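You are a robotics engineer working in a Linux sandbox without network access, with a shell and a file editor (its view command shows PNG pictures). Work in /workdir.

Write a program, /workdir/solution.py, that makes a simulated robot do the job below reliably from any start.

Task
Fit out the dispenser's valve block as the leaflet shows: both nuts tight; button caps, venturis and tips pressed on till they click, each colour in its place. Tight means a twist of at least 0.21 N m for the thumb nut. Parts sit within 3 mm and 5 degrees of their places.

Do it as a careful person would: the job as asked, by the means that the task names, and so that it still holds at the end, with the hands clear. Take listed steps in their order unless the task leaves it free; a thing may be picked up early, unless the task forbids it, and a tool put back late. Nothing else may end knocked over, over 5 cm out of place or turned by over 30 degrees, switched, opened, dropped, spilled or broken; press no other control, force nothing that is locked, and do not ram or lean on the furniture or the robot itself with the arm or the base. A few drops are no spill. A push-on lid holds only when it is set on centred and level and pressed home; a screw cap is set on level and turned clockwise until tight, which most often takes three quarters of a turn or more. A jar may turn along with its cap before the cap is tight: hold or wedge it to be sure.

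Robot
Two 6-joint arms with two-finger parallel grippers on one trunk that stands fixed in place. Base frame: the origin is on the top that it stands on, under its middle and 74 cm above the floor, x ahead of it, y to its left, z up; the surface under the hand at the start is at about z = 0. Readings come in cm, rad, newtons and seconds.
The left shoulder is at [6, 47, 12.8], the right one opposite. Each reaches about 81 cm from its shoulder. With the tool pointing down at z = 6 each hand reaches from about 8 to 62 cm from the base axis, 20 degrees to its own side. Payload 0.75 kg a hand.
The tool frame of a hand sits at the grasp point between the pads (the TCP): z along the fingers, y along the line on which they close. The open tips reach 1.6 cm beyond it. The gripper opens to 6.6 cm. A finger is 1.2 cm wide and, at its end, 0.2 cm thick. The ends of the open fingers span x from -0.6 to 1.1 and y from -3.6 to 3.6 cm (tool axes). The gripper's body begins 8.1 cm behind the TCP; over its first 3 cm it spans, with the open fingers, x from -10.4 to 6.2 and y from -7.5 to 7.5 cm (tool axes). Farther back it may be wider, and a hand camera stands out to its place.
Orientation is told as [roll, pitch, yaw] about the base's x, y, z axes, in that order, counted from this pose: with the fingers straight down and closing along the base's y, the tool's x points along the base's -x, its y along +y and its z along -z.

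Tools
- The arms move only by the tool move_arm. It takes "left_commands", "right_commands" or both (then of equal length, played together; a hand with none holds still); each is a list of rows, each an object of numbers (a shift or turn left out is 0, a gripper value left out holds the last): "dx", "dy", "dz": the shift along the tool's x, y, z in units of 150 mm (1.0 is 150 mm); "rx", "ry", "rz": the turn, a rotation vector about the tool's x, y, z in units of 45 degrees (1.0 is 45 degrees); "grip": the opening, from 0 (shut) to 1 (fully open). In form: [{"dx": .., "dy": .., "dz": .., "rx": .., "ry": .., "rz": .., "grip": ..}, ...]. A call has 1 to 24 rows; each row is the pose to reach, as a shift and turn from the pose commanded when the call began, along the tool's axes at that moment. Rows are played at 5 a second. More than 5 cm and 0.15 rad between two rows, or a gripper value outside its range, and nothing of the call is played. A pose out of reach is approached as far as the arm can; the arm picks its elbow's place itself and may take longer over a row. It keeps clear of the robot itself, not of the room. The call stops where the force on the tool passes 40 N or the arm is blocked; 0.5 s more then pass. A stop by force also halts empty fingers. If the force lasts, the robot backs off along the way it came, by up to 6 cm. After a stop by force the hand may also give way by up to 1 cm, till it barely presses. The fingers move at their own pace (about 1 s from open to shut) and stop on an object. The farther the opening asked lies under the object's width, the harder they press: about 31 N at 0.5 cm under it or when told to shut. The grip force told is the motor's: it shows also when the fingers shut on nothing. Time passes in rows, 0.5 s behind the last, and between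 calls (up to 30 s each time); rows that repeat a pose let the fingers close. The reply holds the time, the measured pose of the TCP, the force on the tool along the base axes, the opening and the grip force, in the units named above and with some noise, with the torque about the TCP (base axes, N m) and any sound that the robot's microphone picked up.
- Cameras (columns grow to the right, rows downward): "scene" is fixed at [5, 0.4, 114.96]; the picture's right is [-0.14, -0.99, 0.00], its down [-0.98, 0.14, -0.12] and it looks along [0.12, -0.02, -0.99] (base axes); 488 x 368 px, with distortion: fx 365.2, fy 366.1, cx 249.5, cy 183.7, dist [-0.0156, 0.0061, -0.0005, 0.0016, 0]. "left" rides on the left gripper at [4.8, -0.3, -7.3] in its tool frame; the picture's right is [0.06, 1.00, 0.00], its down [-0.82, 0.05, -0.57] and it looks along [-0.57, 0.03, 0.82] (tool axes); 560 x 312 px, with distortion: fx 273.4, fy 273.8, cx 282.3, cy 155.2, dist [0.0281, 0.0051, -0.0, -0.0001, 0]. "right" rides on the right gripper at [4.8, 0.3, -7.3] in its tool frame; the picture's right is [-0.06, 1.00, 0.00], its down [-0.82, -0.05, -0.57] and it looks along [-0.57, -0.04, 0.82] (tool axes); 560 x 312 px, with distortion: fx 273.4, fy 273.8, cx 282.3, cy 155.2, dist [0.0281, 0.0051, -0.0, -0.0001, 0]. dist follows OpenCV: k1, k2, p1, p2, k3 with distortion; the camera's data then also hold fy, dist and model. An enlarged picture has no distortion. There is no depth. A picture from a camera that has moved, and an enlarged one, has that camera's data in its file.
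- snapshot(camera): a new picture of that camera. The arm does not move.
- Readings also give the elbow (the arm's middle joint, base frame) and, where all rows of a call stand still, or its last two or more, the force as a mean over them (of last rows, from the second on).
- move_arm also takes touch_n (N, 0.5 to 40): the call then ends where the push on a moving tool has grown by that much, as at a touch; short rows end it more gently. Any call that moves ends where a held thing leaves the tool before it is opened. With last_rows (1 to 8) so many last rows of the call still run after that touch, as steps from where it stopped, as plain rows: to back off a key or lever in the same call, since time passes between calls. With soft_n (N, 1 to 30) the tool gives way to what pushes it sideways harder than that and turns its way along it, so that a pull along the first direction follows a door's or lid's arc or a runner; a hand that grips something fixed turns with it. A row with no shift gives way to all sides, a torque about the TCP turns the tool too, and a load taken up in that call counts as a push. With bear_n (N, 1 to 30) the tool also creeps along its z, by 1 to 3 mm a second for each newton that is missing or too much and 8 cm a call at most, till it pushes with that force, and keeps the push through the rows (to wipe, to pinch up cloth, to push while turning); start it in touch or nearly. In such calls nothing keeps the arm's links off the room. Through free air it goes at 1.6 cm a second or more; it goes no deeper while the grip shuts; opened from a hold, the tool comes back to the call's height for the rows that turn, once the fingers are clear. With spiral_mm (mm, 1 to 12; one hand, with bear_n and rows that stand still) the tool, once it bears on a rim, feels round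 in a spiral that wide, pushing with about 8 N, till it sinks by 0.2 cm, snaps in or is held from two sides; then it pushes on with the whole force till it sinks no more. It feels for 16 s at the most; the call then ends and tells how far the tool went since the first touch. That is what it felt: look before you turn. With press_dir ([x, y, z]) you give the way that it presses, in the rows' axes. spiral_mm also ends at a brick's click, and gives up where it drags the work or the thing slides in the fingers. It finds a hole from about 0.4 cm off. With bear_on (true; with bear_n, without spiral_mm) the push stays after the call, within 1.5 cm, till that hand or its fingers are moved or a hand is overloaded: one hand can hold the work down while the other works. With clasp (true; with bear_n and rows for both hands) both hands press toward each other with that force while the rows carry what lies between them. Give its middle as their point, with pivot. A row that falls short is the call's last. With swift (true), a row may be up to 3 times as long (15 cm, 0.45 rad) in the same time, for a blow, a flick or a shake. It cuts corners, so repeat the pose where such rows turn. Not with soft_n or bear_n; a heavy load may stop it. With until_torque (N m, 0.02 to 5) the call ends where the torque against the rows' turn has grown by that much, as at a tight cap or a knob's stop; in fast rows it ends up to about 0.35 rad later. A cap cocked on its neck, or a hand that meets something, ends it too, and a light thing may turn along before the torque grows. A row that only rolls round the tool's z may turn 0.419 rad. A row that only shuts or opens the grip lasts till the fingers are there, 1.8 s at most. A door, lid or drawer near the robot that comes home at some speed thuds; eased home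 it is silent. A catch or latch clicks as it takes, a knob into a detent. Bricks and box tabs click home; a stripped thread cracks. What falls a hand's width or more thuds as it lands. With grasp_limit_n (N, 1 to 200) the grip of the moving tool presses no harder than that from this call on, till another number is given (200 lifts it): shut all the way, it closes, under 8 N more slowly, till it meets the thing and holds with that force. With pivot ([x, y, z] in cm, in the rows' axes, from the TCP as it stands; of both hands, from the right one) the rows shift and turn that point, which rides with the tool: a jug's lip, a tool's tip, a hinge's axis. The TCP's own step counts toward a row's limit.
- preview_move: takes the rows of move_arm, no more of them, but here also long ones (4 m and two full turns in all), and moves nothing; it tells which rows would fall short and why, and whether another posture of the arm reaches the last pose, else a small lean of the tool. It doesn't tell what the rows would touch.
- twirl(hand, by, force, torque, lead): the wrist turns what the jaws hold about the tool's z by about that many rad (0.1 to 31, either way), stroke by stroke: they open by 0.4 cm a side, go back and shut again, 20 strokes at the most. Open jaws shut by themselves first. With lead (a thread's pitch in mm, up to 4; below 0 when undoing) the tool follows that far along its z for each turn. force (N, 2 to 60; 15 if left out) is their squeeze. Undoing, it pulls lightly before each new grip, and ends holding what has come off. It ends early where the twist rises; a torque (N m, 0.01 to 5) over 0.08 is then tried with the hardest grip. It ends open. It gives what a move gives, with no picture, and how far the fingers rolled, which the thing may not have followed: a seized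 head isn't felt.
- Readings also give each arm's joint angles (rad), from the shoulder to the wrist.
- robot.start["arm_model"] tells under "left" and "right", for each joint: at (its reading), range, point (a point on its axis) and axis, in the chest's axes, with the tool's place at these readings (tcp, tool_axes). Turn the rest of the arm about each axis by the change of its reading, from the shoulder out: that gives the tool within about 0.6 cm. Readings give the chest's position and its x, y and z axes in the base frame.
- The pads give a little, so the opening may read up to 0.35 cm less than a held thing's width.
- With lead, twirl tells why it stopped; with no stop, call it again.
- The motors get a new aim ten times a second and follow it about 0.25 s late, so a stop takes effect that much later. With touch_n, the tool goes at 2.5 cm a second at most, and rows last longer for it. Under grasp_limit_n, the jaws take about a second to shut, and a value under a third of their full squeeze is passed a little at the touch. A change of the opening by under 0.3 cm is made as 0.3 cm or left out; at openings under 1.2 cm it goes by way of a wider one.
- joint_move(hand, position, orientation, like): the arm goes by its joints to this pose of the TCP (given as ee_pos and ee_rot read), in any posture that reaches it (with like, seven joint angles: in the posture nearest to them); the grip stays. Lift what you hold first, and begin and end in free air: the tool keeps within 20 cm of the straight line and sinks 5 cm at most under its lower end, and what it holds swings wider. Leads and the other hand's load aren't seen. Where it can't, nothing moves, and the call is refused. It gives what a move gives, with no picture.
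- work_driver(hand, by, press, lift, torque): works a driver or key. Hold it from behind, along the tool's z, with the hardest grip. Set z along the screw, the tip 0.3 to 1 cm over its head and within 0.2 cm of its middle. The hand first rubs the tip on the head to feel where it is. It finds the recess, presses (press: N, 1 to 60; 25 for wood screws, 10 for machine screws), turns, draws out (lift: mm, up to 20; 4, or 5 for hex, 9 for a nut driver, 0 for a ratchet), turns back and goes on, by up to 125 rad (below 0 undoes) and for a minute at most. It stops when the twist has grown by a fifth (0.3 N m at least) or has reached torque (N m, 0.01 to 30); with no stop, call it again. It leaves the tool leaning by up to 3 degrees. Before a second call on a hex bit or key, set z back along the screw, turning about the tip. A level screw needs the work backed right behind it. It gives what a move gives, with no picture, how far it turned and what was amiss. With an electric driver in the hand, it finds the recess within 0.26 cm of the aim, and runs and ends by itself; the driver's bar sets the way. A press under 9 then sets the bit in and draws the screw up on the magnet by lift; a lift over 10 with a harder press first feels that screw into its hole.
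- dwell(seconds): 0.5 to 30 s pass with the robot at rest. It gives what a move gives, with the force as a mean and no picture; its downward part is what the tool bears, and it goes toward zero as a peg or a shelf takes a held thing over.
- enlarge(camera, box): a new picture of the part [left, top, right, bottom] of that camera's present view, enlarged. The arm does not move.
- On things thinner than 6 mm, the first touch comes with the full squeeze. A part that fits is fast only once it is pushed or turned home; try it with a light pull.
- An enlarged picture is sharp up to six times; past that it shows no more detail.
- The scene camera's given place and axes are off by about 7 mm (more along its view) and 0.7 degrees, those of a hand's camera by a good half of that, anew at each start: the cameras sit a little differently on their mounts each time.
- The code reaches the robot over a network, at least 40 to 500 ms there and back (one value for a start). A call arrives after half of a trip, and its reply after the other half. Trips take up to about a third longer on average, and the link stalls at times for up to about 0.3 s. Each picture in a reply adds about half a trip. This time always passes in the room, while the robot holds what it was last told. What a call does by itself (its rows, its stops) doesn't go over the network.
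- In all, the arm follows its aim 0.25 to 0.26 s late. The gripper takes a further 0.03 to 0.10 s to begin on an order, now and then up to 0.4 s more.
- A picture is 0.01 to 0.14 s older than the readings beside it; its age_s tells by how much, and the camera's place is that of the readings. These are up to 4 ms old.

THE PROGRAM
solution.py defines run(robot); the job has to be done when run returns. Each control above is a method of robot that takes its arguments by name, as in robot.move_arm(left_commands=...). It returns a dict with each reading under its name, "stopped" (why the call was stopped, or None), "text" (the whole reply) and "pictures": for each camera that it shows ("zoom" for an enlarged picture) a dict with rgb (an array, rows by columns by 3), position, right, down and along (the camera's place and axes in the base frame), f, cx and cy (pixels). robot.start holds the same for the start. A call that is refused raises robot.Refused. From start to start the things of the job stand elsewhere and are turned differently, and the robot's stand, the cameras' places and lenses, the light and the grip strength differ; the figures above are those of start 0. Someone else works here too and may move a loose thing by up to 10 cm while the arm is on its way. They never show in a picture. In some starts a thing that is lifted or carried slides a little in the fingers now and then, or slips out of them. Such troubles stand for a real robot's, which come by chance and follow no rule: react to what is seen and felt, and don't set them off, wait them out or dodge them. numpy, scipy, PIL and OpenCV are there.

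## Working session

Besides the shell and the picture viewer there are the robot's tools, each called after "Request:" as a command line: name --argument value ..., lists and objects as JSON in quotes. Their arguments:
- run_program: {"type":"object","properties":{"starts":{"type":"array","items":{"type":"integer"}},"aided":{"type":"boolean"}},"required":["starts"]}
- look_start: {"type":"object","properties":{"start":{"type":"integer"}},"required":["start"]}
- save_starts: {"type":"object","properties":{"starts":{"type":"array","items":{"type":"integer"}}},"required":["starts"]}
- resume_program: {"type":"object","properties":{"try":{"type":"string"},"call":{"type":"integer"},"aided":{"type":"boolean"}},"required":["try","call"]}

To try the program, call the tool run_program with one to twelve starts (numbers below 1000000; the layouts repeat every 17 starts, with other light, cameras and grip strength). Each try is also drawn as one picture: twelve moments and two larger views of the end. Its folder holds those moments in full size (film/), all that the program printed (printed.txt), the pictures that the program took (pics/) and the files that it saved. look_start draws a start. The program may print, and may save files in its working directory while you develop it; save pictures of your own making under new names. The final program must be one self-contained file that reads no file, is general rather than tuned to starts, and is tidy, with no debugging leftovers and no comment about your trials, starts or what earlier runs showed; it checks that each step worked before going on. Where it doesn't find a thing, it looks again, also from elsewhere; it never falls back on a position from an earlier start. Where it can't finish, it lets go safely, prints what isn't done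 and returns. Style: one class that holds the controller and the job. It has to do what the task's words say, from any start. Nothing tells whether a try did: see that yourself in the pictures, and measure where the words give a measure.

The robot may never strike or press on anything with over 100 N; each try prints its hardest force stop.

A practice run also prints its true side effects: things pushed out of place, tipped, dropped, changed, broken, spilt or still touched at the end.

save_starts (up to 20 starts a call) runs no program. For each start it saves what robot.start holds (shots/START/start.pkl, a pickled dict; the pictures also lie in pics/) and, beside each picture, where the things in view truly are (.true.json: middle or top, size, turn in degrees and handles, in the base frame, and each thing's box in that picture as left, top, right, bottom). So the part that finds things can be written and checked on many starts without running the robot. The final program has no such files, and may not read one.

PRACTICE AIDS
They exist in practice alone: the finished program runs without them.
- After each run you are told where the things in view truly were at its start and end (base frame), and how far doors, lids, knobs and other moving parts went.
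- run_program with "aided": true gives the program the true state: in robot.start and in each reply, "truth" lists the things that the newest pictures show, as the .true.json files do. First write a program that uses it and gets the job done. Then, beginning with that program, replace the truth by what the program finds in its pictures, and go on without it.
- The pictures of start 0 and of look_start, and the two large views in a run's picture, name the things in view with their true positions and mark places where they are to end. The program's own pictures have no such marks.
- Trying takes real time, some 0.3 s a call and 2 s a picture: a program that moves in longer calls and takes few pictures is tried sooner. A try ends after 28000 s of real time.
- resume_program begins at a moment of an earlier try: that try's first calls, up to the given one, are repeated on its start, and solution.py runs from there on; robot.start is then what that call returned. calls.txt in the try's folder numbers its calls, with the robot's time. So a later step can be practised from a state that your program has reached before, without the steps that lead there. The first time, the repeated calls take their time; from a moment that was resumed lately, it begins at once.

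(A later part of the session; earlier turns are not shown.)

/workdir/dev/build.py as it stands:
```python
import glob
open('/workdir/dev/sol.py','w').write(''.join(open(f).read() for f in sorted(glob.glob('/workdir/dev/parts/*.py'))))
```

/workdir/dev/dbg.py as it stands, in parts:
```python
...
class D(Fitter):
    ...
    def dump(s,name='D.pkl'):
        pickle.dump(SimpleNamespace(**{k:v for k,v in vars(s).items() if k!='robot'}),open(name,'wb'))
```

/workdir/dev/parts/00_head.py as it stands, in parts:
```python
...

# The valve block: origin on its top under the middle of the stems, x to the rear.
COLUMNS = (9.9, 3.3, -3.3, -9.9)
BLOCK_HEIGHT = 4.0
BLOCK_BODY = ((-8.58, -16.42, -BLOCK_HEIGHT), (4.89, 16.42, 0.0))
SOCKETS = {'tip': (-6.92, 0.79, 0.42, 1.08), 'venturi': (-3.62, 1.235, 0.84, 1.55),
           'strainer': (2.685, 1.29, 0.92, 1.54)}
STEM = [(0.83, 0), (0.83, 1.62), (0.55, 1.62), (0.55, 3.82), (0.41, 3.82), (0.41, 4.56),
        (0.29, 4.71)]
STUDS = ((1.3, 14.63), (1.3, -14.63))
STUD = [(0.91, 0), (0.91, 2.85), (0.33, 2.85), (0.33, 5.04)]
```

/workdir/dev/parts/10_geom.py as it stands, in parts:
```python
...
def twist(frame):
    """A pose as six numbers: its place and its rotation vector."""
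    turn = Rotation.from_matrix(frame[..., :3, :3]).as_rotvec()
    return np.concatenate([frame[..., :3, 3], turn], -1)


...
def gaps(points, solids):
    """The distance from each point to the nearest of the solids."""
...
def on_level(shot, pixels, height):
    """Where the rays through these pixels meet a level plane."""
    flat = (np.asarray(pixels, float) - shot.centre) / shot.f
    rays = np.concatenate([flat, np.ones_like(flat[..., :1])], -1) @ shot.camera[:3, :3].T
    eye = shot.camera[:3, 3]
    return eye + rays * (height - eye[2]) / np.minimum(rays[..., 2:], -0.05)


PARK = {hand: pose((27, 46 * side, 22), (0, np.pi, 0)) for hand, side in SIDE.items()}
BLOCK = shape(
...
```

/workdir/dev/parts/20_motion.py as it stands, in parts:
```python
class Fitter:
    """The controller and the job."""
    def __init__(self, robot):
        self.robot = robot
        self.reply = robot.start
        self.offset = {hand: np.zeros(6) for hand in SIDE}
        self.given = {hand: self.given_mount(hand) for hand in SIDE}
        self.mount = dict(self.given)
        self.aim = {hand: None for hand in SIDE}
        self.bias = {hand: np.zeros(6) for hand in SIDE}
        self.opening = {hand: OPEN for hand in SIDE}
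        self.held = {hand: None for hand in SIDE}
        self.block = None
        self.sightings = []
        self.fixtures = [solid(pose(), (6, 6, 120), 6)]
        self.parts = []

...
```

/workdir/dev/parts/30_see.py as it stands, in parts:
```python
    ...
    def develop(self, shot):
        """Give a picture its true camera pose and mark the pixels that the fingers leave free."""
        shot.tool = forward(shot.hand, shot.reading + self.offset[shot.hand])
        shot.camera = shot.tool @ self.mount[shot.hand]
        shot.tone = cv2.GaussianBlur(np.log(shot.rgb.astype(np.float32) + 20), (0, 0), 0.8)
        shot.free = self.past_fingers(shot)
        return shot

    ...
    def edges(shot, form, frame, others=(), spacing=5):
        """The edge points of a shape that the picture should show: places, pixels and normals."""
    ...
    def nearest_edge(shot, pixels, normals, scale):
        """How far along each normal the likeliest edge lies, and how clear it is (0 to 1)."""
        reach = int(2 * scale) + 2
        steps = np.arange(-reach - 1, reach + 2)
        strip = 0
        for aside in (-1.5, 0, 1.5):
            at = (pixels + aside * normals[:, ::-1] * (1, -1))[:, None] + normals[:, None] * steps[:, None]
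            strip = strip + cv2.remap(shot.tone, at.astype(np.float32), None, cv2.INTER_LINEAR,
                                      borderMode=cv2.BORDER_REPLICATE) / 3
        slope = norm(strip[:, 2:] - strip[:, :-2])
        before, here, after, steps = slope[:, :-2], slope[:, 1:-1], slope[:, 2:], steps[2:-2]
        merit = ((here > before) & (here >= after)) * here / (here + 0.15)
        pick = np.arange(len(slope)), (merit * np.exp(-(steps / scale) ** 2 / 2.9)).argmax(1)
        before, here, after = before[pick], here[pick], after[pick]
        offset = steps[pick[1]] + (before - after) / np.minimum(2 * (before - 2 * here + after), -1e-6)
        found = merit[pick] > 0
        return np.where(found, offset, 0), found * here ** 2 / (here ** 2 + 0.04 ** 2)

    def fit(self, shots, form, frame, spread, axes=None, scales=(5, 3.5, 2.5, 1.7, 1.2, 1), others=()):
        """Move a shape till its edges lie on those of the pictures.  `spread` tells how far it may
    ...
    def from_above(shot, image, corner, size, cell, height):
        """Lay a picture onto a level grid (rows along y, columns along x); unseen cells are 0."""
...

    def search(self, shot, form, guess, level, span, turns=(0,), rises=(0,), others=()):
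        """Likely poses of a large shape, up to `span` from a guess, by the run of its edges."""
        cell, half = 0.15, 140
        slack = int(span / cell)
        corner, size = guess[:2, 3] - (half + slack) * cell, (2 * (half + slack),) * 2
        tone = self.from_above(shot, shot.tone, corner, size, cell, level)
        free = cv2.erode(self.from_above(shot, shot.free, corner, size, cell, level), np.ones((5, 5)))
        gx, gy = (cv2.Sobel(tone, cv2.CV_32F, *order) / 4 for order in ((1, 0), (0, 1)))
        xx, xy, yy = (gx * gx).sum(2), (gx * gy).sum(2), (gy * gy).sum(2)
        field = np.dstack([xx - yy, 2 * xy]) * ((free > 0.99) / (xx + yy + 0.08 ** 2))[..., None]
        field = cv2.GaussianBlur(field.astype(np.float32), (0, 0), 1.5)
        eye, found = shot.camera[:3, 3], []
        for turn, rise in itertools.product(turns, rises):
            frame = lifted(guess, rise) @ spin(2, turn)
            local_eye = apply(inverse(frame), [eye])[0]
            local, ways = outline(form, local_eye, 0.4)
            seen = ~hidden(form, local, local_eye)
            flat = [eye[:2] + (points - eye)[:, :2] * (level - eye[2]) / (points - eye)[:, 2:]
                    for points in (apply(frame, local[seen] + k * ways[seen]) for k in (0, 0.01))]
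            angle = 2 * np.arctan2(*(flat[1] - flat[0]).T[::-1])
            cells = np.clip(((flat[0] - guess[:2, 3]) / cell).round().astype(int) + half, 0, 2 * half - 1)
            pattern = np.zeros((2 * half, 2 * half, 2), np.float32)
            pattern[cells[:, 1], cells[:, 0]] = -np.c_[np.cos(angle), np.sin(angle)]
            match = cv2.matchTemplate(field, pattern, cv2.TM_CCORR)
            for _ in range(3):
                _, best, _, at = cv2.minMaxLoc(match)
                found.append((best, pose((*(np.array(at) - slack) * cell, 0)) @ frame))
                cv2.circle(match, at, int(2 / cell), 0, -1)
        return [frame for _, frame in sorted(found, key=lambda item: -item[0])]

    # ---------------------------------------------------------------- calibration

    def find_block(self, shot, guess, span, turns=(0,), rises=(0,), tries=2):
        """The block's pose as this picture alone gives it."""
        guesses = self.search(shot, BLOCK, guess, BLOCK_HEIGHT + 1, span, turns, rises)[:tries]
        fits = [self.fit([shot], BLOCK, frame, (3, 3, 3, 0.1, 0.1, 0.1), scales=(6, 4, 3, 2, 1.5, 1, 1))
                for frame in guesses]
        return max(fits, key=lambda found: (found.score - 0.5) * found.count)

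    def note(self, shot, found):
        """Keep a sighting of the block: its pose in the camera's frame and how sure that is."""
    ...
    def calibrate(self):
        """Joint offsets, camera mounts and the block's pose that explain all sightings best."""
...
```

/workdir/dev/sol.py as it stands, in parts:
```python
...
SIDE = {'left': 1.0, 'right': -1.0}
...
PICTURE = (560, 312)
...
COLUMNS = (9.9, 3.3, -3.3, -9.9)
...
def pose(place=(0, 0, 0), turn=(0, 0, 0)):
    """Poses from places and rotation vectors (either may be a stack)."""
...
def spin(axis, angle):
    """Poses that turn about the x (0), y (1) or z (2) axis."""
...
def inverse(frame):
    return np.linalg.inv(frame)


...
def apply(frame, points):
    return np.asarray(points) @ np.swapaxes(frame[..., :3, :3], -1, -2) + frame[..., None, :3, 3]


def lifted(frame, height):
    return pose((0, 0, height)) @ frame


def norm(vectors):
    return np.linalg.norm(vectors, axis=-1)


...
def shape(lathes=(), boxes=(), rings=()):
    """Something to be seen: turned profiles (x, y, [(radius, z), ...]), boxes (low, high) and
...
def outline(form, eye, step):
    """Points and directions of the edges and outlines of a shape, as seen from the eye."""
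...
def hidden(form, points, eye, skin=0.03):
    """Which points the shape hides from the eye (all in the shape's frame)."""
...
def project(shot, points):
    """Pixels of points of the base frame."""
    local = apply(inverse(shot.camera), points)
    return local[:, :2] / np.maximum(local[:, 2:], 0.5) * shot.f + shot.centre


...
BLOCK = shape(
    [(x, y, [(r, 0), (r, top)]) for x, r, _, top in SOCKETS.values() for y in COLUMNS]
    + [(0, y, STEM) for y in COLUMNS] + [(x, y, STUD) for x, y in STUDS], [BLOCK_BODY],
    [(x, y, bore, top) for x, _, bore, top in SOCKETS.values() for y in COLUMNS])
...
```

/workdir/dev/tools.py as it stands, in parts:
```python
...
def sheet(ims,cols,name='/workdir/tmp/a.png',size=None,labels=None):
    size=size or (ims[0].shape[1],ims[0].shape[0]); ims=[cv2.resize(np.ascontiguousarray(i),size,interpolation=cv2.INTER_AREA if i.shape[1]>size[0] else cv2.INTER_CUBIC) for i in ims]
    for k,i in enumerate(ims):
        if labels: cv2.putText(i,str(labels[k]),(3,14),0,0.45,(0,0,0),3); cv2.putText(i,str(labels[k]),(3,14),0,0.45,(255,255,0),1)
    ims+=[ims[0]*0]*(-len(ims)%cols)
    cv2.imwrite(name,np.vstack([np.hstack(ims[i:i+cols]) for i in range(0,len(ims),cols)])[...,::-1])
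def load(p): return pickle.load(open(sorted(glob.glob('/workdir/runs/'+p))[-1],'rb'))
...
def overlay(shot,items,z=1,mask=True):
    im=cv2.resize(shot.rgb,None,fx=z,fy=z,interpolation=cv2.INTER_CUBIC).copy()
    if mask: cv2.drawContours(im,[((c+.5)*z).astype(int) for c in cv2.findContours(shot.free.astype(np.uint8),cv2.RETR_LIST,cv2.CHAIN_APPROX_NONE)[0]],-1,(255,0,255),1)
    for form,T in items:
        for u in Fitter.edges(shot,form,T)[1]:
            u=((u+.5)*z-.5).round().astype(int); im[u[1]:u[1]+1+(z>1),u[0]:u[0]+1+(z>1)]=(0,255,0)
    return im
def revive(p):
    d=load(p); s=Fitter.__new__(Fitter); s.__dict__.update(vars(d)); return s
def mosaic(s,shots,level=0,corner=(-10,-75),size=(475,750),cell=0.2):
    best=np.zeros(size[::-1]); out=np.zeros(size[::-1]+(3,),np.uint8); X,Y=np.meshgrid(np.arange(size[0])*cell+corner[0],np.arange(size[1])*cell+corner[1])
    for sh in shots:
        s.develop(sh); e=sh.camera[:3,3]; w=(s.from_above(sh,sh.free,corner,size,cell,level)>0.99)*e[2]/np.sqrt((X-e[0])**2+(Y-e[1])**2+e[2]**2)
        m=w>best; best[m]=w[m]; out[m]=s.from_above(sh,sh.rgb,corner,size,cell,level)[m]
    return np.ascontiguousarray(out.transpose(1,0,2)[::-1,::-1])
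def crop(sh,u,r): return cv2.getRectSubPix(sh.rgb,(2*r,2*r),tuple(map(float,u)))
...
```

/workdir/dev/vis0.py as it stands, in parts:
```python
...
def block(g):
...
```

View /workdir/tmp/a.png

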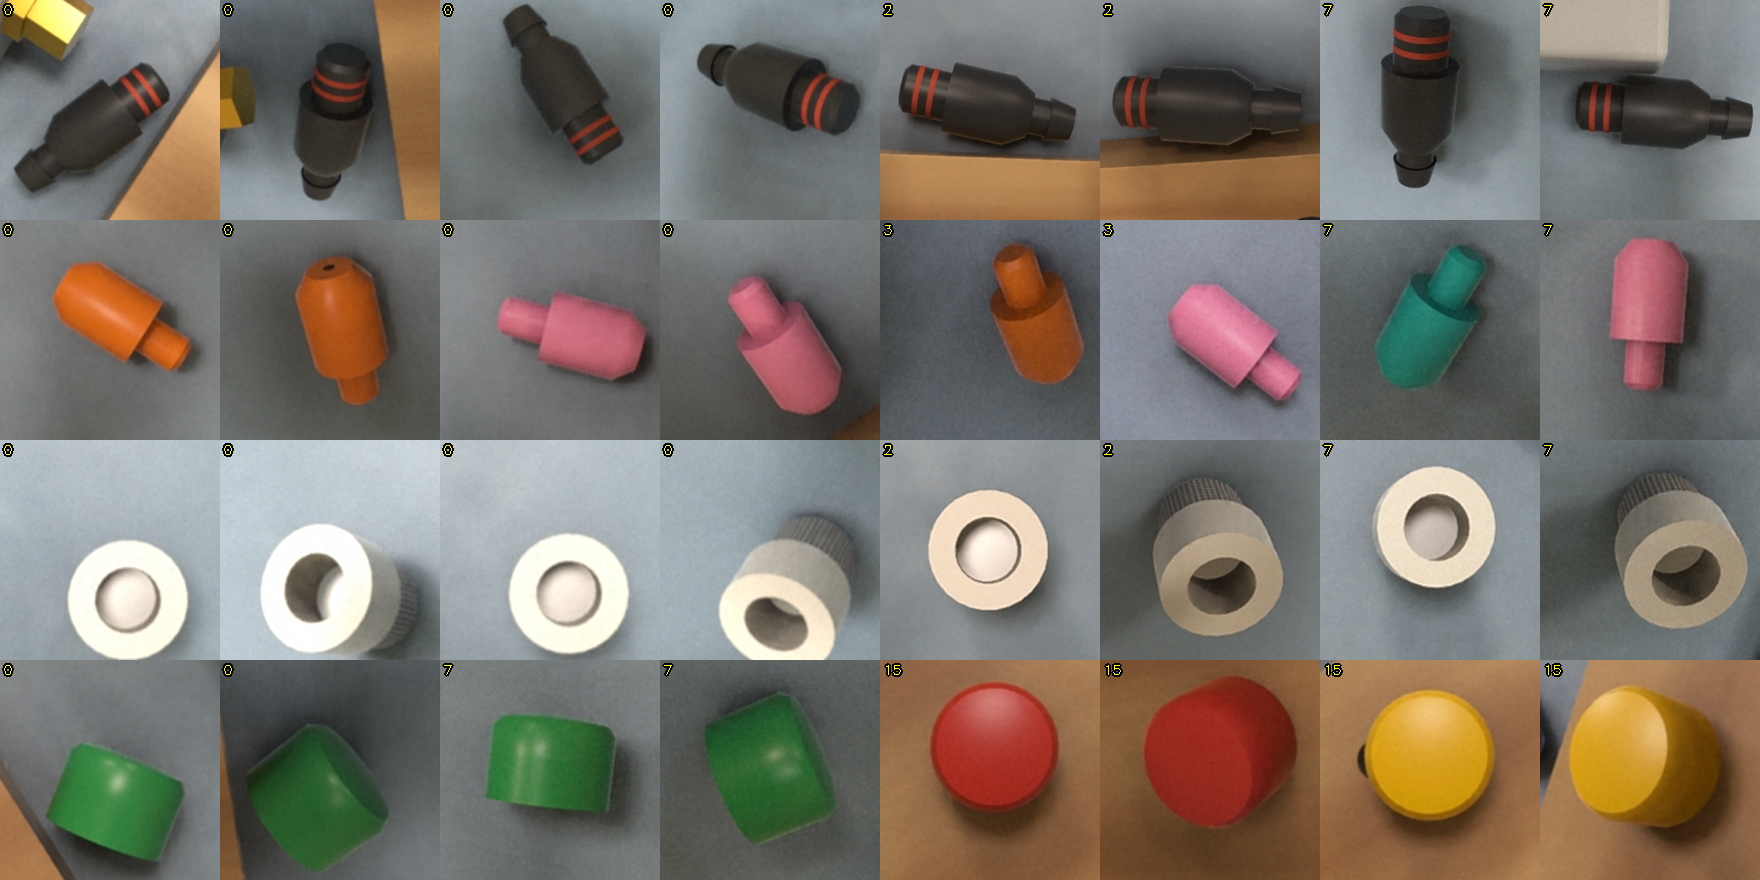

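```bash
cd /workdir; cat > tmp/q.py <<'E'
import sys; sys.path.insert(0,'/workdir/dev')
from tools import *
np.set_printoptions(precision=2)
def sample(sh,P):
    u=project(sh,P).round().astype(int); ok=((u>=0)&(u<PICTURE)).all(1); u=u[ok]; u=u[sh.free[u[:,1],u[:,0]]]
    return cv2.GaussianBlur(sh.rgb,(0,0),1)[u[:,1],u[:,0]].astype(float)
def hsv(c): return cv2.cvtColor(np.float32(c).reshape(-1,1,3),cv2.COLOR_RGB2HSV)[:,0]
rows=[]
for st in (0,2,3,6,7,8,11,15):
    s=revive(f'014_start{st}/D.pkl')
    for h in SIDE:
        sh=[s.develop(x) for x in s.shots if x.hand==h]
        bp=apply(s.block,[(x,y,0) for x in (-8,-5.3,-1.6,4.4) for y in (-13,-6.6,0,6.6,13)])
        W=np.median(np.vstack([sample(x,bp) for x in sh if x.tag=='cal']),0); wb=W/W.mean()
        out=f'{st} {h[0]} white {W.round()}'
        for nm,P in (('table',[(x,y,-4) for x in (-12,-15,-18) for y in range(-20,21,4)]),('wood',[(x,y*SIDE[h]-1.5,-2.2) for x in (4,6,8) for y in range(24,40,2)]),('plate',[(13.5,y,-1.8) for y in range(-12,13,2)])):
            c=hsv(np.vstack([sample(x,apply(s.block,P)) for x in sh if x.tag=='survey'])/wb)
            if len(c): out+=f' | {nm} h{np.percentile(c[:,0],[10,90]).round()} s{np.percentile(c[:,1],[10,90])} v{np.median(c[:,2]):.0f}'
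        print(out)
        for x in sh:
            if isinstance(x.tag,tuple) and x.f<400 and x.tag[0][0] in 'mb':
                u=project(x,x.tag[1][None])[0]; c=hsv(cv2.GaussianBlur(crop(x,u,22),(0,0),1)/wb); c=c[np.argsort(-c[:,1])[:350]]
                rows.append((x.tag[0][0],*np.median(c,0),np.percentile(c[:,1],5)))
for k in 'mb':
    a=np.array([r[1:] for r in rows if r[0]==k]); a=a[np.argsort(a[:,0])]
    for g in np.split(a,np.nonzero(np.diff(a[:,0])>9)[0]+1): print(k,len(g),'h',g[:,0].min().round(),g[:,0].max().round(),'s',np.percentile(g[:,1],[0,50,100]),'v',np.percentile(g[:,2],[0,50,100]))
E
python tmp/q.py
```

```text
0 l white [190. 179. 165.] | table h[208. 212.] s[0.2  0.22] v195 | wood h[30. 35.] s[0.39 0.5 ] v185 | plate h[214. 218.] s[0.22 0.3 ] v108
0 r white [183. 169. 153.] | table h[211. 213.] s[0.18 0.21] v176 | wood h[29. 34.] s[0.44 0.54] v161 | plate h[215. 218.] s[0.23 0.29] v100
2 l white [170. 156. 141.] | table h[210. 213.] s[0.19 0.23] v174 | wood h[29. 34.] s[0.34 0.53] v169 | plate h[215. 217.] s[0.28 0.31] v94
2 r white [152. 141. 128.] | table h[207. 212.] s[0.19 0.22] v148 | wood h[28. 34.] s[0.37 0.53] v146 | plate h[214. 217.] s[0.23 0.32] v83
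3 l white [219. 218. 214.] | table h[209. 213.] s[0.19 0.21] v230 | wood h[29. 34.] s[0.36 0.5 ] v206 | plate h[214. 217.] s[0.28 0.32] v135
3 r white [173. 162. 157.] | table h[209. 213.] s[0.19 0.22] v171 | wood h[29. 34.] s[0.43 0.56] v144 | plate h[213. 218.] s[0.27 0.32] v95
6 l white [213. 190. 172.] | table h[210. 212.] s[0.18 0.21] v199 | wood h[31. 35.] s[0.37 0.51] v186 | plate h[211. 217.] s[0.19 0.29] v138
6 r white [212. 199. 187.] | table h[209. 213.] s[0.19 0.22] v191 | wood h[30. 35.] s[0.42 0.54] v187 | plate h[ 39. 218.] s[0.23 0.44] v129
7 l white [175. 165. 151.] | table h[209. 214.] s[0.19 0.22] v173 | wood h[29. 34.] s[0.39 0.55] v145 | plate h[212. 218.] s[0.23 0.34] v99
7 r white [160. 148. 133.] | table h[209. 214.] s[0.19 0.22] v153 | wood h[28. 34.] s[0.38 0.55] v142 | plate h[212. 219.] s[0.21 0.33] v86
8 l white [174. 166. 154.] | table h[208. 212.] s[0.19 0.22] v154 | wood h[31. 35.] s[0.37 0.49] v164 | plate h[199. 215.] s[0.21 0.33] v93
8 r white [168. 146. 130.] | table h[208. 212.] s[0.18 0.21] v145 | wood h[30. 34.] s[0.41 0.55] v139 | plate h[209. 217.] s[0.21 0.3 ] v87
11 l white [149. 146. 139.] | table h[209. 212.] s[0.2  0.23] v157 | wood h[30. 34.] s[0.38 0.51] v144 | plate h[213. 216.] s[0.29 0.35] v87
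11 r white [155. 157. 156.] | table h[208. 212.] s[0.19 0.22] v164 | wood h[28. 34.] s[0.37 0.53] v139 | plate h[213. 218.] s[0.21 0.33] v93
15 l white [165. 151. 139.] | table h[210. 213.] s[0.19 0.22] v165 | wood h[29. 34.] s[0.4  0.53] v160 | plate h[215. 217.] s[0.26 0.31] v95
15 r white [156. 144. 135.] | table h[208. 212.] s[0.19 0.22] v150 | wood h[29. 34.] s[0.37 0.54] v138 | plate h[214. 217.] s[0.22 0.32] v89
m 14 h 24.0 27.0 s [0.83 0.85 0.93] v [ 56.5  148.38 204.5 ]
m 10 h 178.0 180.0 s [0.71 0.73 0.75] v [ 84.02 121.34 148.97]
m 12 h 271.0 280.0 s [0.52 0.56 0.58] v [ 68.94 121.91 144.13]
m 11 h 337.0 343.0 s [0.42 0.44 0.46] v [127.45 151.13 200.53]
b 12 h 4.0 9.0 s [0.74 0.77 0.85] v [ 66.15 129.06 166.49]
b 10 h 32.0 46.0 s [0.37 0.88 0.96] v [ 86.44 174.21 194.73]
b 13 h 131.0 138.0 s [0.53 0.62 0.65] v [ 39.27  96.49 137.46]
b 1 h 205.0 205.0 s [0.21 0.21 0.21] v [98.79 98.79 98.79]
b 12 h 221.0 222.0 s [0.67 0.7  0.71] v [ 84.42 122.97 149.38]
```

```bash
cd /workdir; python - <<'E'
p='dev/parts/30_see.py'; s=open(p).read()
s=s.replace("shot.tone = cv2.GaussianBlur(np.log(shot.rgb.astype(np.float32) + 20), (0, 0), 0.8)","shot.tone = cv2.GaussianBlur(shot.rgb.astype(np.float32), (0, 0), 0.8)")
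s=s.replace("        slope = norm(strip[:, 2:] - strip[:, :-2])\n","        slope = norm(strip[:, 2:] - strip[:, :-2]) / (strip.mean((1, 2))[:, None] + 20)\n")
a=s.index('    def search(self'); b=s.index('    # ---------------------------------------------------------------- calibration')
s=s[:a]+'''    def search(self, shots, form, guess, level, span, turns=(0,), rises=(0,)):
        """Likely poses of a large shape, up to `span` from a guess, by the run of its edges."""
        cell, half = 0.15, 150
        slack = int(span / cell)
        corner, size = guess[:2, 3] - (half + slack) * cell, (2 * (half + slack),) * 2
        field, views = 0, 0
        for shot in shots:
            tone = self.from_above(shot, np.log(shot.tone + 20), corner, size, cell, level)
            free = self.from_above(shot, shot.free, corner, size, cell, level)
            free = (cv2.erode(free, np.ones((5, 5))) > 0.99)[..., None]
            gx, gy = (cv2.Sobel(tone, cv2.CV_32F, *order) / 4 for order in ((1, 0), (0, 1)))
            xx, xy, yy = (cv2.transform(a * b, np.ones((1, 3))) for a, b in ((gx, gx), (gx, gy), (gy, gy)))
            field = field + np.dstack([xx - yy, 2 * xy]) * free / (xx + yy + 0.08 ** 2)[..., None]
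            views = views + free
        field = cv2.GaussianBlur(np.float32(field / np.maximum(views, 1)), (0, 0), 1.5)
        eye, found = shots[0].camera[:3, 3] if len(shots) == 1 else guess[:3, 3] + (0, 0, 1000), []
        for turn, rise in itertools.product(turns, rises):
            frame = lifted(guess, rise) @ spin(2, turn)
            local_eye = apply(inverse(frame), [eye])[0]
            local, ways = outline(form, local_eye, 0.4)
            seen = ~hidden(form, local, local_eye)
            flat = [eye[:2] + (points - eye)[:, :2] * (level - eye[2]) / (points - eye)[:, 2:]
                    for points in (apply(frame, local[seen] + k * ways[seen]) for k in (0, 0.01))]
            angle = 2 * np.arctan2(*(flat[1] - flat[0]).T[::-1])
            cells = np.clip(((flat[0] - guess[:2, 3]) / cell).round().astype(int) + half, 0, 2 * half - 1)
            pattern = np.zeros((2 * half, 2 * half, 2), np.float32)
            pattern[cells[:, 1], cells[:, 0]] = -np.c_[np.cos(angle), np.sin(angle)]
            match = cv2.matchTemplate(field, pattern, cv2.TM_CCORR)
            for _ in range(3):
                _, best, _, at = cv2.minMaxLoc(match)
                found.append((best, pose((*(np.array(at) - slack) * cell, 0)) @ frame))
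                cv2.circle(match, at, int(2 / cell), 0, -1)
        return [frame for _, frame in sorted(found, key=lambda item: -item[0])]

'''+s[b:]
s=s.replace("self.search(shot, BLOCK","self.search([shot], BLOCK")
open(p,'w').write(s)
E
python dev/build.py
cat >> dev/tools.py <<'E'
def parfit(s,make,par,items,free,scales=(4,3,2,1.5,1,1),spread=(1,1,.5,.05,.05,.05),verbose=True):
    """items: list of [shots, frame, others]; joint GN over shared params and per-item poses."""
    par=dict(par)
    for sc in scales:
        form=make(par); H=np.eye(len(free))*4; g=np.zeros(len(free)); scs=[]
        for it in items:
            f=s.fit(it[0],form,it[1],spread,scales=(sc,sc),others=it[2]); it[1]=f.frame; scs.append(f.score); rows=[]
            for sh in it[0]:
                P,U,N=s.edges(sh,form,f.frame,it[2])
                if not len(P): continue
                eye=apply(inverse(f.frame),[sh.camera[:3,3]])[0]; step=5*norm(eye)/sh.f
                L=apply(f.frame,outline(form,eye,step)[0]); idx=np.argmin(norm(P[:,None]-L[None]),1)
                cols=[]
                for k in free:
                    L2=outline(make({**par,k:par[k]+1e-6}),eye,step)[0]
                    if len(L2)!=len(L): cols.append(0*idx); continue
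                    cols.append(((project(sh,apply(f.frame,L2)[idx])-U)*N).sum(1)/1e-6)
                for j in range(6):
                    d=np.zeros(6); d[j]=1e-6; A=pose(f.frame[:3,3]); cols.append(((project(sh,apply(A@pose(d[:3],d[3:])@inverse(A),P))-U)*N).sum(1)/1e-6)
                o,w=s.nearest_edge(sh,U,N,sc); rows.append(np.c_[np.transpose(cols),o,w/(1+(o/sc)**2)**2])
            if not rows: continue
            R=np.vstack(rows); J,o,w=R[:,:-2],R[:,-2],R[:,-1]; A=J.T@(J*w[:,None]); b=J.T@(w*o); n=len(free)
            K=A[:n,n:]@np.linalg.inv(A[n:,n:]+np.diag(1/np.square(spread))); H+=A[:n,:n]-K@A[n:,:n]; g+=b[:n]-K@b[n:]
        for k,d in zip(free,np.linalg.solve(H,g)): par[k]+=float(d)
    if verbose: print({k:round(v,3) for k,v in par.items()},'score',np.round(np.percentile(scs,[0,50,100]),2))
    return par
def recal(s):
    s.sightings=[]
    for sh in s.shots:
        if sh.tag=='cal':
            s.develop(sh); f=s.fit([sh],BLOCK,s.block,(3,3,3,.1,.1,.1),scales=(3,2,1.5,1,1))
            if f.score>.65: s.note(sh,f)
    s.calibrate()
    for sh in s.shots: s.develop(sh)
    return s
E
cat > tmp/p1.py <<'E'
import sys; sys.path.insert(0,'/workdir/dev')
from tools import *
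import sol
def mk(g):
    so={n:(g['x'+n],g['r'+n],g['i'+n],g['z'+n]) for n in 'tvs'}
    stem=[(g['a'],0),(g['a'],g['za']),(g['b'],g['za']),(g['b'],g['zb']),(g['c'],g['zb']),(g['c'],g['zc']),(g['d'],g['zd'])]
    stud=[(g['p'],0),(g['p'],g['zp']),(g['q'],g['zp']),(g['q'],g['zq'])]
    return shape([(x,y,[(r,0),(r,t)]) for x,r,_,t in so.values() for y in COLUMNS]+[(0,y,stem) for y in COLUMNS]+[(g['xq'],k*g['yq'],stud) for k in (1,-1)],[((g['x0'],-g['L'],-g['H']),(g['x1'],g['L'],0))],[(x,y,b,t) for x,_,b,t in so.values() for y in COLUMNS])
g=dict(xt=-6.92,rt=.79,it=.42,zt=1.08,xv=-3.62,rv=1.235,iv=.84,zv=1.55,xs=2.685,rs=1.29,zs=1.54,a=.83,za=1.62,b=.55,zb=3.82,c=.41,zc=4.56,d=.29,zd=4.71,p=.91,zp=2.85,q=.33,zq=5.04,xq=1.3,yq=14.63,x0=-8.58,x1=4.89,L=16.42,H=4.0); g['is']=.92
items=[]
for st in (2,7,11):
    s=revive(f'014_start{st}/D.pkl')
    items+=[[[s.develop(sh)],s.block,()] for sh in s.shots if sh.tag=='cal' and sh.camera[2,3]<24][::2]
print(len(items)); parfit(s,mk,g,items,list(g),scales=(2,1.5,1,1,1),spread=(1,1,1,.05,.05,.05))
E
time python tmp/p1.py
```

```text
27
{'xt': -6.93, 'rt': 0.781, 'it': 0.417, 'zt': 1.12, 'xv': -3.627, 'rv': 1.225, 'iv': 0.829, 'zv': 1.596, 'xs': 2.685, 'rs': 1.28, 'zs': 1.575, 'a': 0.836, 'za': 1.633, 'b': 0.563, 'zb': 3.912, 'c': 0.4, 'zc': 4.527, 'd': 0.282, 'zd': 4.74, 'p': 0.902, 'zp': 2.871, 'q': 0.323, 'zq': 5.075, 'xq': 1.302, 'yq': 14.617, 'x0': -8.57, 'x1': 4.889, 'L': 16.419, 'H': 4.137, 'is': 0.935} score [0.8  0.84 0.86]
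real	0m24.546s
user	0m38.097s
sys	0m0.272s
```

```bash
cd /workdir; python - <<'E'
p='dev/parts/00_head.py'; s=open(p).read()
a=s.index('# The valve block')
s=s[:a]+'''# The valve block: origin on its top under the middle of the stems, x to the rear.
COLUMNS = (9.9, 3.3, -3.3, -9.9)
BLOCK_HEIGHT = 4.0
BLOCK_BODY = ((-8.57, -16.42, -BLOCK_HEIGHT), (4.89, 16.42, 0.0))
SOCKETS = {'tip': (-6.93, 0.78, 0.42, 1.11), 'venturi': (-3.63, 1.225, 0.83, 1.6),
           'strainer': (2.685, 1.28, 0.93, 1.58)}
STEM = [(0.835, 0), (0.835, 1.63), (0.56, 1.63), (0.56, 3.92), (0.4, 3.92), (0.4, 4.55), (0.28, 4.75)]
STUDS = ((1.3, 14.62), (1.3, -14.62))
STUD = [(0.9, 0), (0.9, 2.88), (0.32, 2.88), (0.32, 5.08)]

# The round parts: outline (radius, z), further circles (radius, z), and the colours they show.
PROFILES = {
    'strainer': [(0.85, 0), (0.85, 1.3), (1.13, 1.3), (1.13, 2.7)],
    'nut': [(1.3, 0), (1.3, 1.5)],
    'cap': [(1.3, 0), (1.3, 1.62), (1.15, 1.8)],
    'venturi': [(0.62, 0), (0.78, 0.2), (0.78, 1.5), (1.15, 1.5), (1.15, 3.3), (0.5, 4.2), (0.5, 4.7),
                (0.66, 4.7), (0.48, 5.6)],
    'tip': [(0.28, 0), (0.38, 0.12), (0.38, 1.0), (0.75, 1.0), (0.75, 2.6), (0.45, 3.0)]}
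CIRCLES = {'strainer': [(0.6, 2.7)], 'nut': [(0.6, 1.5), (0.33, 1.5)], 'cap': [(0.45, 0)],
           'venturi': [(0.8, z) for z in (0.45, 0.65, 0.85, 1.05)], 'tip': []}
# What goes where, from left to right.
COLOURS = {'strainer': ['pale'] * 4, 'nut': ['black'] * 2, 'cap': ['blue', 'green', 'red', 'yellow'],
           'venturi': ['black'] * 4, 'tip': ['orange', 'purple', 'teal', 'pink']}
# Hue (degrees), its spread, and the range of saturation, once the block looks grey.
HUES = {'blue': (221, 16, 0.48, 1), 'green': (135, 24, 0.33, 1), 'red': (5, 11, 0.55, 1),
        'yellow': (46, 11, 0.68, 1), 'orange': (25, 9, 0.7, 1), 'purple': (276, 28, 0.33, 1),
        'teal': (178, 15, 0.42, 1), 'pink': (336, 20, 0.2, 0.65)}


'''
open(p,'w').write(s)
p='dev/parts/10_geom.py'; s=open(p).read()
s=s.rstrip()+'''
FORMS = {kind: shape([(0, 0, profile)], rings=[(0, 0, *ring) for ring in CIRCLES[kind]])
         for kind, profile in PROFILES.items()}
RADIUS = {kind: max(r for r, _ in profile) for kind, profile in PROFILES.items()}
LENGTH = {kind: profile[-1][1] for kind, profile in PROFILES.items()}


'''
s=s.replace('''PARK = {''','''def hulls(shot, form, frame):
    """The outlines in the picture of each wall of a turned shape."""
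    angle = np.linspace(0, 2 * np.pi, 20, endpoint=False)
    x, y, r0, z0, r1, z1 = form.walls.T[:, :, None]
    rims = np.concatenate([np.stack([x + r * np.cos(angle), y + r * np.sin(angle), z + 0 * angle], -1)
                           for r, z in ((r0, z0), (r1, z1))], 1)
    return project(shot, apply(frame, rims.reshape(-1, 3))).reshape(len(rims), -1, 2)


def fill(mask, groups, value=1):
    """Paint the convex hull of each group of pixels."""
    for pixels in groups:
        if len(pixels) > 2:
            corners = cv2.convexHull(np.clip(pixels * 16, -1e6, 1e6).round().astype(np.int32))
            cv2.fillConvexPoly(mask, corners, value, shift=4)
    return mask


def disc(radius):
    return cv2.getStructuringElement(cv2.MORPH_ELLIPSE, (2 * max(int(radius), 1) + 1,) * 2)


def middle(kind, frame):
    return frame[..., :3, 3] + frame[..., :3, 2] * LENGTH[kind] / 2


def resting(kind, place, tilt, heading=0.0):
    """A part that stands (tilt 0), lies (a right angle) or stands on its head at a place on a surface."""
    height = RADIUS[kind] if abs(np.cos(tilt)) < 0.5 else LENGTH[kind] / 2
    return lifted(pose(place), height) @ spin(2, heading) @ spin(1, tilt) @ pose((0, 0, -LENGTH[kind] / 2))


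def surface(body):
    """Points all over an obstacle."""
    angle = np.arange(12) * np.pi / 6 + np.pi / 12
    way = np.c_[np.cos(angle), np.sin(angle)]
    rim = np.sign(way) * (body.half[:2] - body.rounding) + way * body.rounding
    rim = np.linspace(rim, np.roll(rim, 1, 0), 12).reshape(-1, 2)
    return apply(body.frame, np.vstack([np.c_[rim, np.full(len(rim), z)]
                                        for z in np.linspace(-1, 1, 9) * body.half[2]]))


PARK = {''')
open(p,'w').write(s)
E
cat > dev/parts/40_find.py <<'E'
    # ---------------------------------------------------------------- finding the parts

    def balance(self, shot):
        """Take the block's top as grey, for this camera's colours."""
        spots = [(x, y, 0) for x in (-8, -5.3, -1.6, 4.4) for y in (-13, -6.6, 0, 6.6, 13)]
        column, row = np.clip(project(shot, apply(self.block, spots)), 0, np.subtract(PICTURE, 1)).astype(int).T
        samples = shot.tone[row, column]
        self.greys[shot.hand] += list(samples[shot.free[row, column] & (samples.max(1) < 245)])

    def colour_mask(self, shot, colour):
        """The pixels that have a part's colour."""
        if not hasattr(shot, 'hsv'):
            grey = np.median([sample / sample.mean() for sample in self.greys[shot.hand]], 0)
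            shot.rgb_balanced = np.float32(shot.tone / grey)
            shot.hsv = cv2.cvtColor(shot.rgb_balanced, cv2.COLOR_RGB2HSV)
        hue, saturation, value = np.moveaxis(shot.hsv, -1, 0)
        if colour in HUES:
            centre, spread, least, most = HUES[colour]
            return ((np.abs((hue - centre + 180) % 360 - 180) < spread) & (saturation > least)
                    & (saturation <= most) & (value * saturation > 14))
        bluish = (np.abs(hue - 212) < 25) & (saturation > 0.13)
        ground = shot.free & (value > 0.6 * np.percentile(value[shot.free], 70)) & (saturation < 0.6)
        light = np.median(value[ground & bluish] if (ground & bluish).sum() > 3000 else value[ground])
        dark = (value < 0.33 * light) | ((value < 0.5 * light) & ~bluish & (saturation < 0.35))
        if colour == 'pale':
            return ~bluish & (saturation < 0.17) & ((value > 0.55 * light) | dark & (value > 0.25 * light))
        return dark | self.colour_mask(shot, 'red')

    def covered(self, shot, solids):
        """The pixels that these obstacles take up."""
        groups = []
        for body in solids:
            points = surface(body)
            groups.append(project(shot, points[apply(inverse(shot.camera), points)[:, 2] > 1]))
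        return fill(np.zeros(PICTURE[::-1], np.uint8), groups) > 0

    def match(self, shot, evidence, kind, frame, reach):
        """Slide a part's silhouette over the evidence (1 its colour, -1 not, 0 hidden).  Gives the
        shift in pixels, the pixels gained, and how well silhouette and colour agree (up to 1)."""
        groups = hulls(shot, FORMS[kind], frame)
        size = np.ptp(groups.reshape(-1, 2), axis=0)
        border = 0.12 * size.min() + 2
        low = np.floor(groups.min((0, 1)) - border - 1).astype(int)
        width, height = (size + 2 * border + 4).astype(int)
        if max(width, height) > 700:
            return np.zeros(2), -np.inf, 0.0
        inside = fill(np.zeros((height, width), np.uint8), groups - low)
        around = cv2.dilate(inside, disc(border)) - inside
        move = np.float32([[1, 0, reach - low[0]], [0, 1, reach - low[1]]])
        patch = cv2.warpAffine(evidence, move, (width + 2 * reach, height + 2 * reach))
        gain = cv2.matchTemplate(patch, np.float32(inside) - 0.3 * np.float32(around), cv2.TM_CCORR)
        column, row = cv2.minMaxLoc(gain)[3]
        patch = patch[row:row + height, column:column + width]
        hit, miss = ((patch == sign)[inside > 0].sum() for sign in (1, -1))
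        spill, unseen = (patch == 1)[around > 0].sum(), inside.sum() - hit - miss
        return np.array([column, row]) - reach, hit - miss, hit / (hit + miss + spill + 0.3 * unseen + 1)

    def support(self, place):
        """The height of what lies under a place."""
        tops = [body for body in self.tops() if gaps(np.r_[place[:2], body.frame[2, 3]], [body]) < 0]
        return max([body.frame[2, 3] + body.half[2] for body in tops], default=0.0)

    def explain(self, shot, evidence, kind, pixel, reach):
        """The resting pose in which a part of this kind best explains a blob."""
        best = SimpleNamespace(agreement=0.0)
        ways = [(0, 0), (np.pi, 0)] + [(np.pi / 2, k * np.pi / 9) for k in range(18)]
        for level in {0.0} | {body.frame[2, 3] + body.half[2] for body in self.tops()}:
            place = on_level(shot, pixel, level + 1) - (0, 0, 1)
            if min(abs(self.support(place + (dx, dy, 0)) - level) for dx in (-1, 1) for dy in (-1, 1)) > 0.1:
                continue
            for tilt, heading in ways:
                frame = resting(kind, place, tilt, heading)
                centre = middle(kind, frame)
                shift, _, agreement = self.match(shot, evidence, kind, frame, reach)
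                frame = pose(on_level(shot, project(shot, [centre])[0] + shift, centre[2]) - centre) @ frame
                if agreement > best.agreement and abs(self.support(middle(kind, frame)) - level) < 0.1:
                    best = SimpleNamespace(kind=kind, frame=frame, agreement=agreement)
        return best

    def spot(self, shot, colours, near=None):
        """The loose parts of these colours that a picture shows, if asked only near a place."""
        found = []
        plain = shot.free & ~self.covered(shot, self.scenery())
        for colour in colours:
            mask = self.colour_mask(shot, colour) & plain
            scale = shot.f / shot.camera[2, 3]
            mask = cv2.morphologyEx(np.uint8(mask), cv2.MORPH_OPEN, disc(0.1 * scale))
            mask = cv2.morphologyEx(mask, cv2.MORPH_CLOSE, disc(0.5 * scale))
            evidence = np.float32(np.where(mask, 1, -1) * plain)
            _, _, stats, centres = cv2.connectedComponentsWithStats(mask)
            for (*_, width, height, area), pixel in zip(stats[1:], centres[1:]):
                place = on_level(shot, pixel, 1.0)
                ray = place - shot.camera[:3, 3]
                scale = shot.f / (ray @ shot.camera[:3, 2])
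                if (not 1.0 < area / scale ** 2 < 45 or norm(ray[:2]) > -1.5 * ray[2]
                        or near is not None and norm((place - near)[:2]) > 5):
                    continue
                reach = int(max(0.7 * scale, (max(width, height) - 3 * scale) / 2))
                best = max((self.explain(shot, evidence, kind, pixel, reach) for kind in COLOURS
                            if colour in COLOURS[kind]), key=lambda part: part.agreement)
                if best.agreement > 0.5:
                    best.colour = colour
                    found.append(best)
        return found

E
python - <<'E'
p='/workdir/dev/parts/20_motion.py'; s=open(p).read()
s=s.replace("        self.sightings = []\n","        self.sightings = []\n        self.greys = {hand: [] for hand in SIDE}\n")
open(p,'w').write(s)
E
python dev/build.py
cat > tmp/p2.py <<'E'
import sys; sys.path.insert(0,'/workdir/dev')
from tools import *
def board(g): return shape(boxes=[((-g['a'],-g['b'],0),(g['a'],g['b'],g['h']))])
def plate(g): return shape(boxes=[((-g['w'],-g['l'],0),(g['w'],g['l'],g['t']))],rings=[(g['hx'],y,g['hr'],g['t']) for y in COLUMNS]+[(g['sx'],k*g['sy'],g['sr'],g['t']) for k in (1,-1)])
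def leaf(g):
    f=shape(boxes=[((0,-g['w'],0),(g['d'],g['w'],0.01))]); f.lines=np.array(list(f.lines[:])+[((0,k*g['w'],g['z0']),(g['c'],k*g['w'],g['h'])) for k in (1,-1)]+[((g['c'],g['w'],g['h']),(g['c'],-g['w'],g['h']))]); return f
gb=dict(a=7.5,b=10,h=1.8); gp=dict(w=2.7,l=16.2,t=.8,hx=-1.3,hr=.68,sx=0,sy=14.62,sr=.4); gl=dict(w=20.5,d=19,c=15,h=25,z0=0.1)
I={'bl':[],'br':[],'p':[],'l':[]}; ims=[]
for st in (2,7,8,11,15):
    s=revive(f'014_start{st}/D.pkl'); recal(s); S=[x for x in s.shots if x.tag=='survey']; oth=[(BLOCK,s.block)]; B=pose(s.block[:3,3]*(1,1,0)); out=[]
    for k,form,g,z,lev in (('bl',board(gb),(6,31),0,1.8),('br',board(gb),(6,-32),0,1.8),('p',plate(gp),(13.5,0),1.4,2.2),('l',shape(boxes=[((0,-20.5,0),(19,20.5,.01))]),(23,0),0,0.1)):
        t=time.time(); G=s.search(S,form,B@pose((*g,z)),lev,10,np.arange(-.24,.25,.03))
        f=s.fit(S,form,G[0],(1,1,.1,.003,.003,.05),others=oth); I[k].append([S,f.frame,oth]); out.append(f'{k} {twist(inverse(s.block)@f.frame)[[0,1,2,5]].round(2)} {f.score:.2f} {time.time()-t:.1f}s')
    print(st,s.block[2,3].round(2),*out)
    pickle.dump((s.block,s.offset,s.mount,{k:v[-1][1] for k,v in I.items()}),open(f'tmp/fix{st}.pkl','wb'))
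sp=(1,1,.05,.002,.002,.05)
parfit(s,board,gb,I['bl'],list(gb),spread=sp); parfit(s,board,gb,I['br'],list(gb),spread=sp); parfit(s,plate,gp,I['p'],list(gp),spread=(1,1,.2,.01,.003,.05))
pickle.dump(I['l'][0],open('tmp/l.pkl','wb'))
S,T,_=I['l'][3]; ims=[overlay(x,[(leaf(gl),T)],mask=False) for x in S if len(Fitter.edges(x,leaf(gl),T)[0])>60]
sheet(ims[:6],3)
E
time python tmp/p2.py
```

```text
2 3.96 bl [ 5.6  32.41 -3.94 -0.  ] 0.79 0.6s br [  5.57 -32.4   -3.91  -0.  ] 0.80 0.5s p [13.58 -0.02 -2.46 -0.  ] 0.72 0.6s l [23.43 -2.09 -3.94 -0.01] 0.77 0.6s
7 3.95 bl [ 5.71 32.44 -3.91 -0.01] 0.74 0.6s br [  3.75 -32.49  -3.85   0.01] 0.78 0.6s p [15.69 -1.88 -2.48  0.14] 0.85 0.6s l [22.8   1.4  -3.58 -0.03] 0.67 0.6s
8 4.0 bl [ 5.53 32.45 -3.98  0.  ] 0.73 0.5s br [  4.83 -33.59  -4.    -0.01] 0.69 0.4s p [11.31 -4.65 -2.46  0.09] 0.77 0.5s l [23.13  0.23 -3.91  0.  ] 0.61 0.5s
11 3.95 bl [ 5.46 32.46 -3.91  0.  ] 0.78 0.4s br [  5.56 -32.47  -3.92  -0.  ] 0.88 0.4s p [12.38 -2.87 -2.56  0.01] 0.76 0.5s l [23.06 -0.35 -3.91  0.  ] 0.64 0.5s
15 3.97 bl [ 5.68 32.42 -3.91 -0.  ] 0.75 0.5s br [  6.07 -33.2   -3.9   -0.  ] 0.88 0.6s p [12.42  1.18 -2.49  0.12] 0.65 0.6s l [21.87  5.35 -3.95  0.06] 0.58 0.5s
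{'a': 7.5, 'b': 9.952, 'h': 1.738} score [0.7  0.76 0.84]
{'a': 7.512, 'b': 9.966, 'h': 1.734} score [0.75 0.8  0.9 ]
{'w': 2.707, 'l': 16.142, 't': 0.754, 'hx': -1.296, 'hr': 0.699, 'sx': 0.003, 'sy': 14.551, 'sr': 0.406} score [0.69 0.73 0.86]
real	0m26.521s
user	0m26.226s
sys	0m1.307s
```

View /workdir/tmp/a.png

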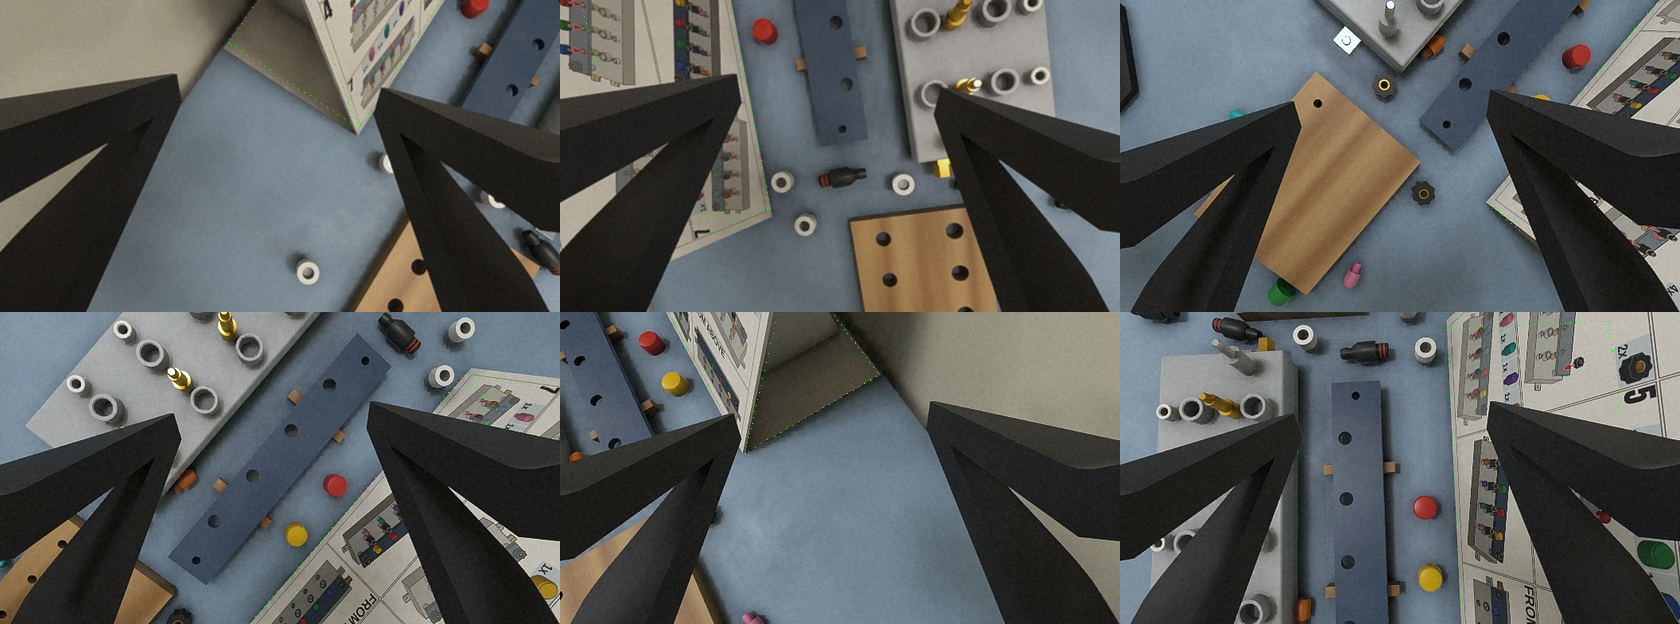

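```bash
cd /workdir; cat > tmp/p3.py <<'E'
import sys; sys.path.insert(0,'/workdir/dev')
from tools import *
def leaf(g):
    f=shape(boxes=[((0,-g['w'],0),(g['d'],g['w'],0.01))]); f.lines=np.array([((0,-g['w'],0),(0,g['w'],0))]+[((0,k*g['w'],0),(g['d'],k*g['w'],0)) for k in (1,-1)]+[((0,k*g['w'],g['z0']),(g['c'],k*g['w'],20)) for k in (1,-1)]); return f
I=[];ims=[]
for st in (2,7,11,15):
    s=revive(f'014_start{st}/D.pkl'); s.block,s.offset,s.mount,F=pickle.load(open(f'tmp/fix{st}.pkl','rb'))
    S=[s.develop(x) for x in s.shots if x.tag=='survey']; T=F['l']; T[2,3]=0.1
    T=s.search(S,shape(boxes=[((0,-21,0),(19,21,.01))]),T,0.1,3,np.arange(-.06,.061,.02))[0]
    I.append([S,T,[(BLOCK,s.block)]])
    if st in (11,2):
        A=[s.develop(x) for x in s.shots if x.f<400]
        for lev,c in ((0.5,(-11,-23)),(2.2,(-11,-23))):
            im=mosaic(s,A,lev,s.block[:2,3]+c,(400,575),0.08)
            for x in range(-10,21,2):
                for y in range(-22,23,2): im[int(399-(x+11)/.08),int(574-(y+23)/.08)]=(255,0,0) if x%10 or y%10 else (0,255,0)
            ims.append(im)
        print(twist(inverse(pose(s.block[:3,3]))@F['p']))
parfit(s,leaf,dict(w=21,d=19,c=12,z0=0.1),I,['w','c','z0'],spread=(1,1,.05,.002,.002,.05),scales=(8,6,4,3,2,1.5,1))
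for it in I: print(twist(it[1]))
sheet(ims[:3:2]+ims[1::2],2,size=(862,600))
E
python tmp/p3.py
```

```text
[13.581  0.022 -2.456 -0.004 -0.001  0.002]
[12.346 -3.018 -2.56  -0.001 -0.    -0.003]
{'w': 20.947, 'd': 19, 'c': 11.688, 'z0': 0.314} score [0.67 0.71 0.78]
[54.127  1.809  0.314  0.001 -0.002 -0.005]
[53.24   4.719  0.416  0.001 -0.003 -0.025]
[53.632 -6.654  0.166  0.002 -0.003 -0.008]
[52.034  4.303  0.336 -0.    -0.003  0.065]
```

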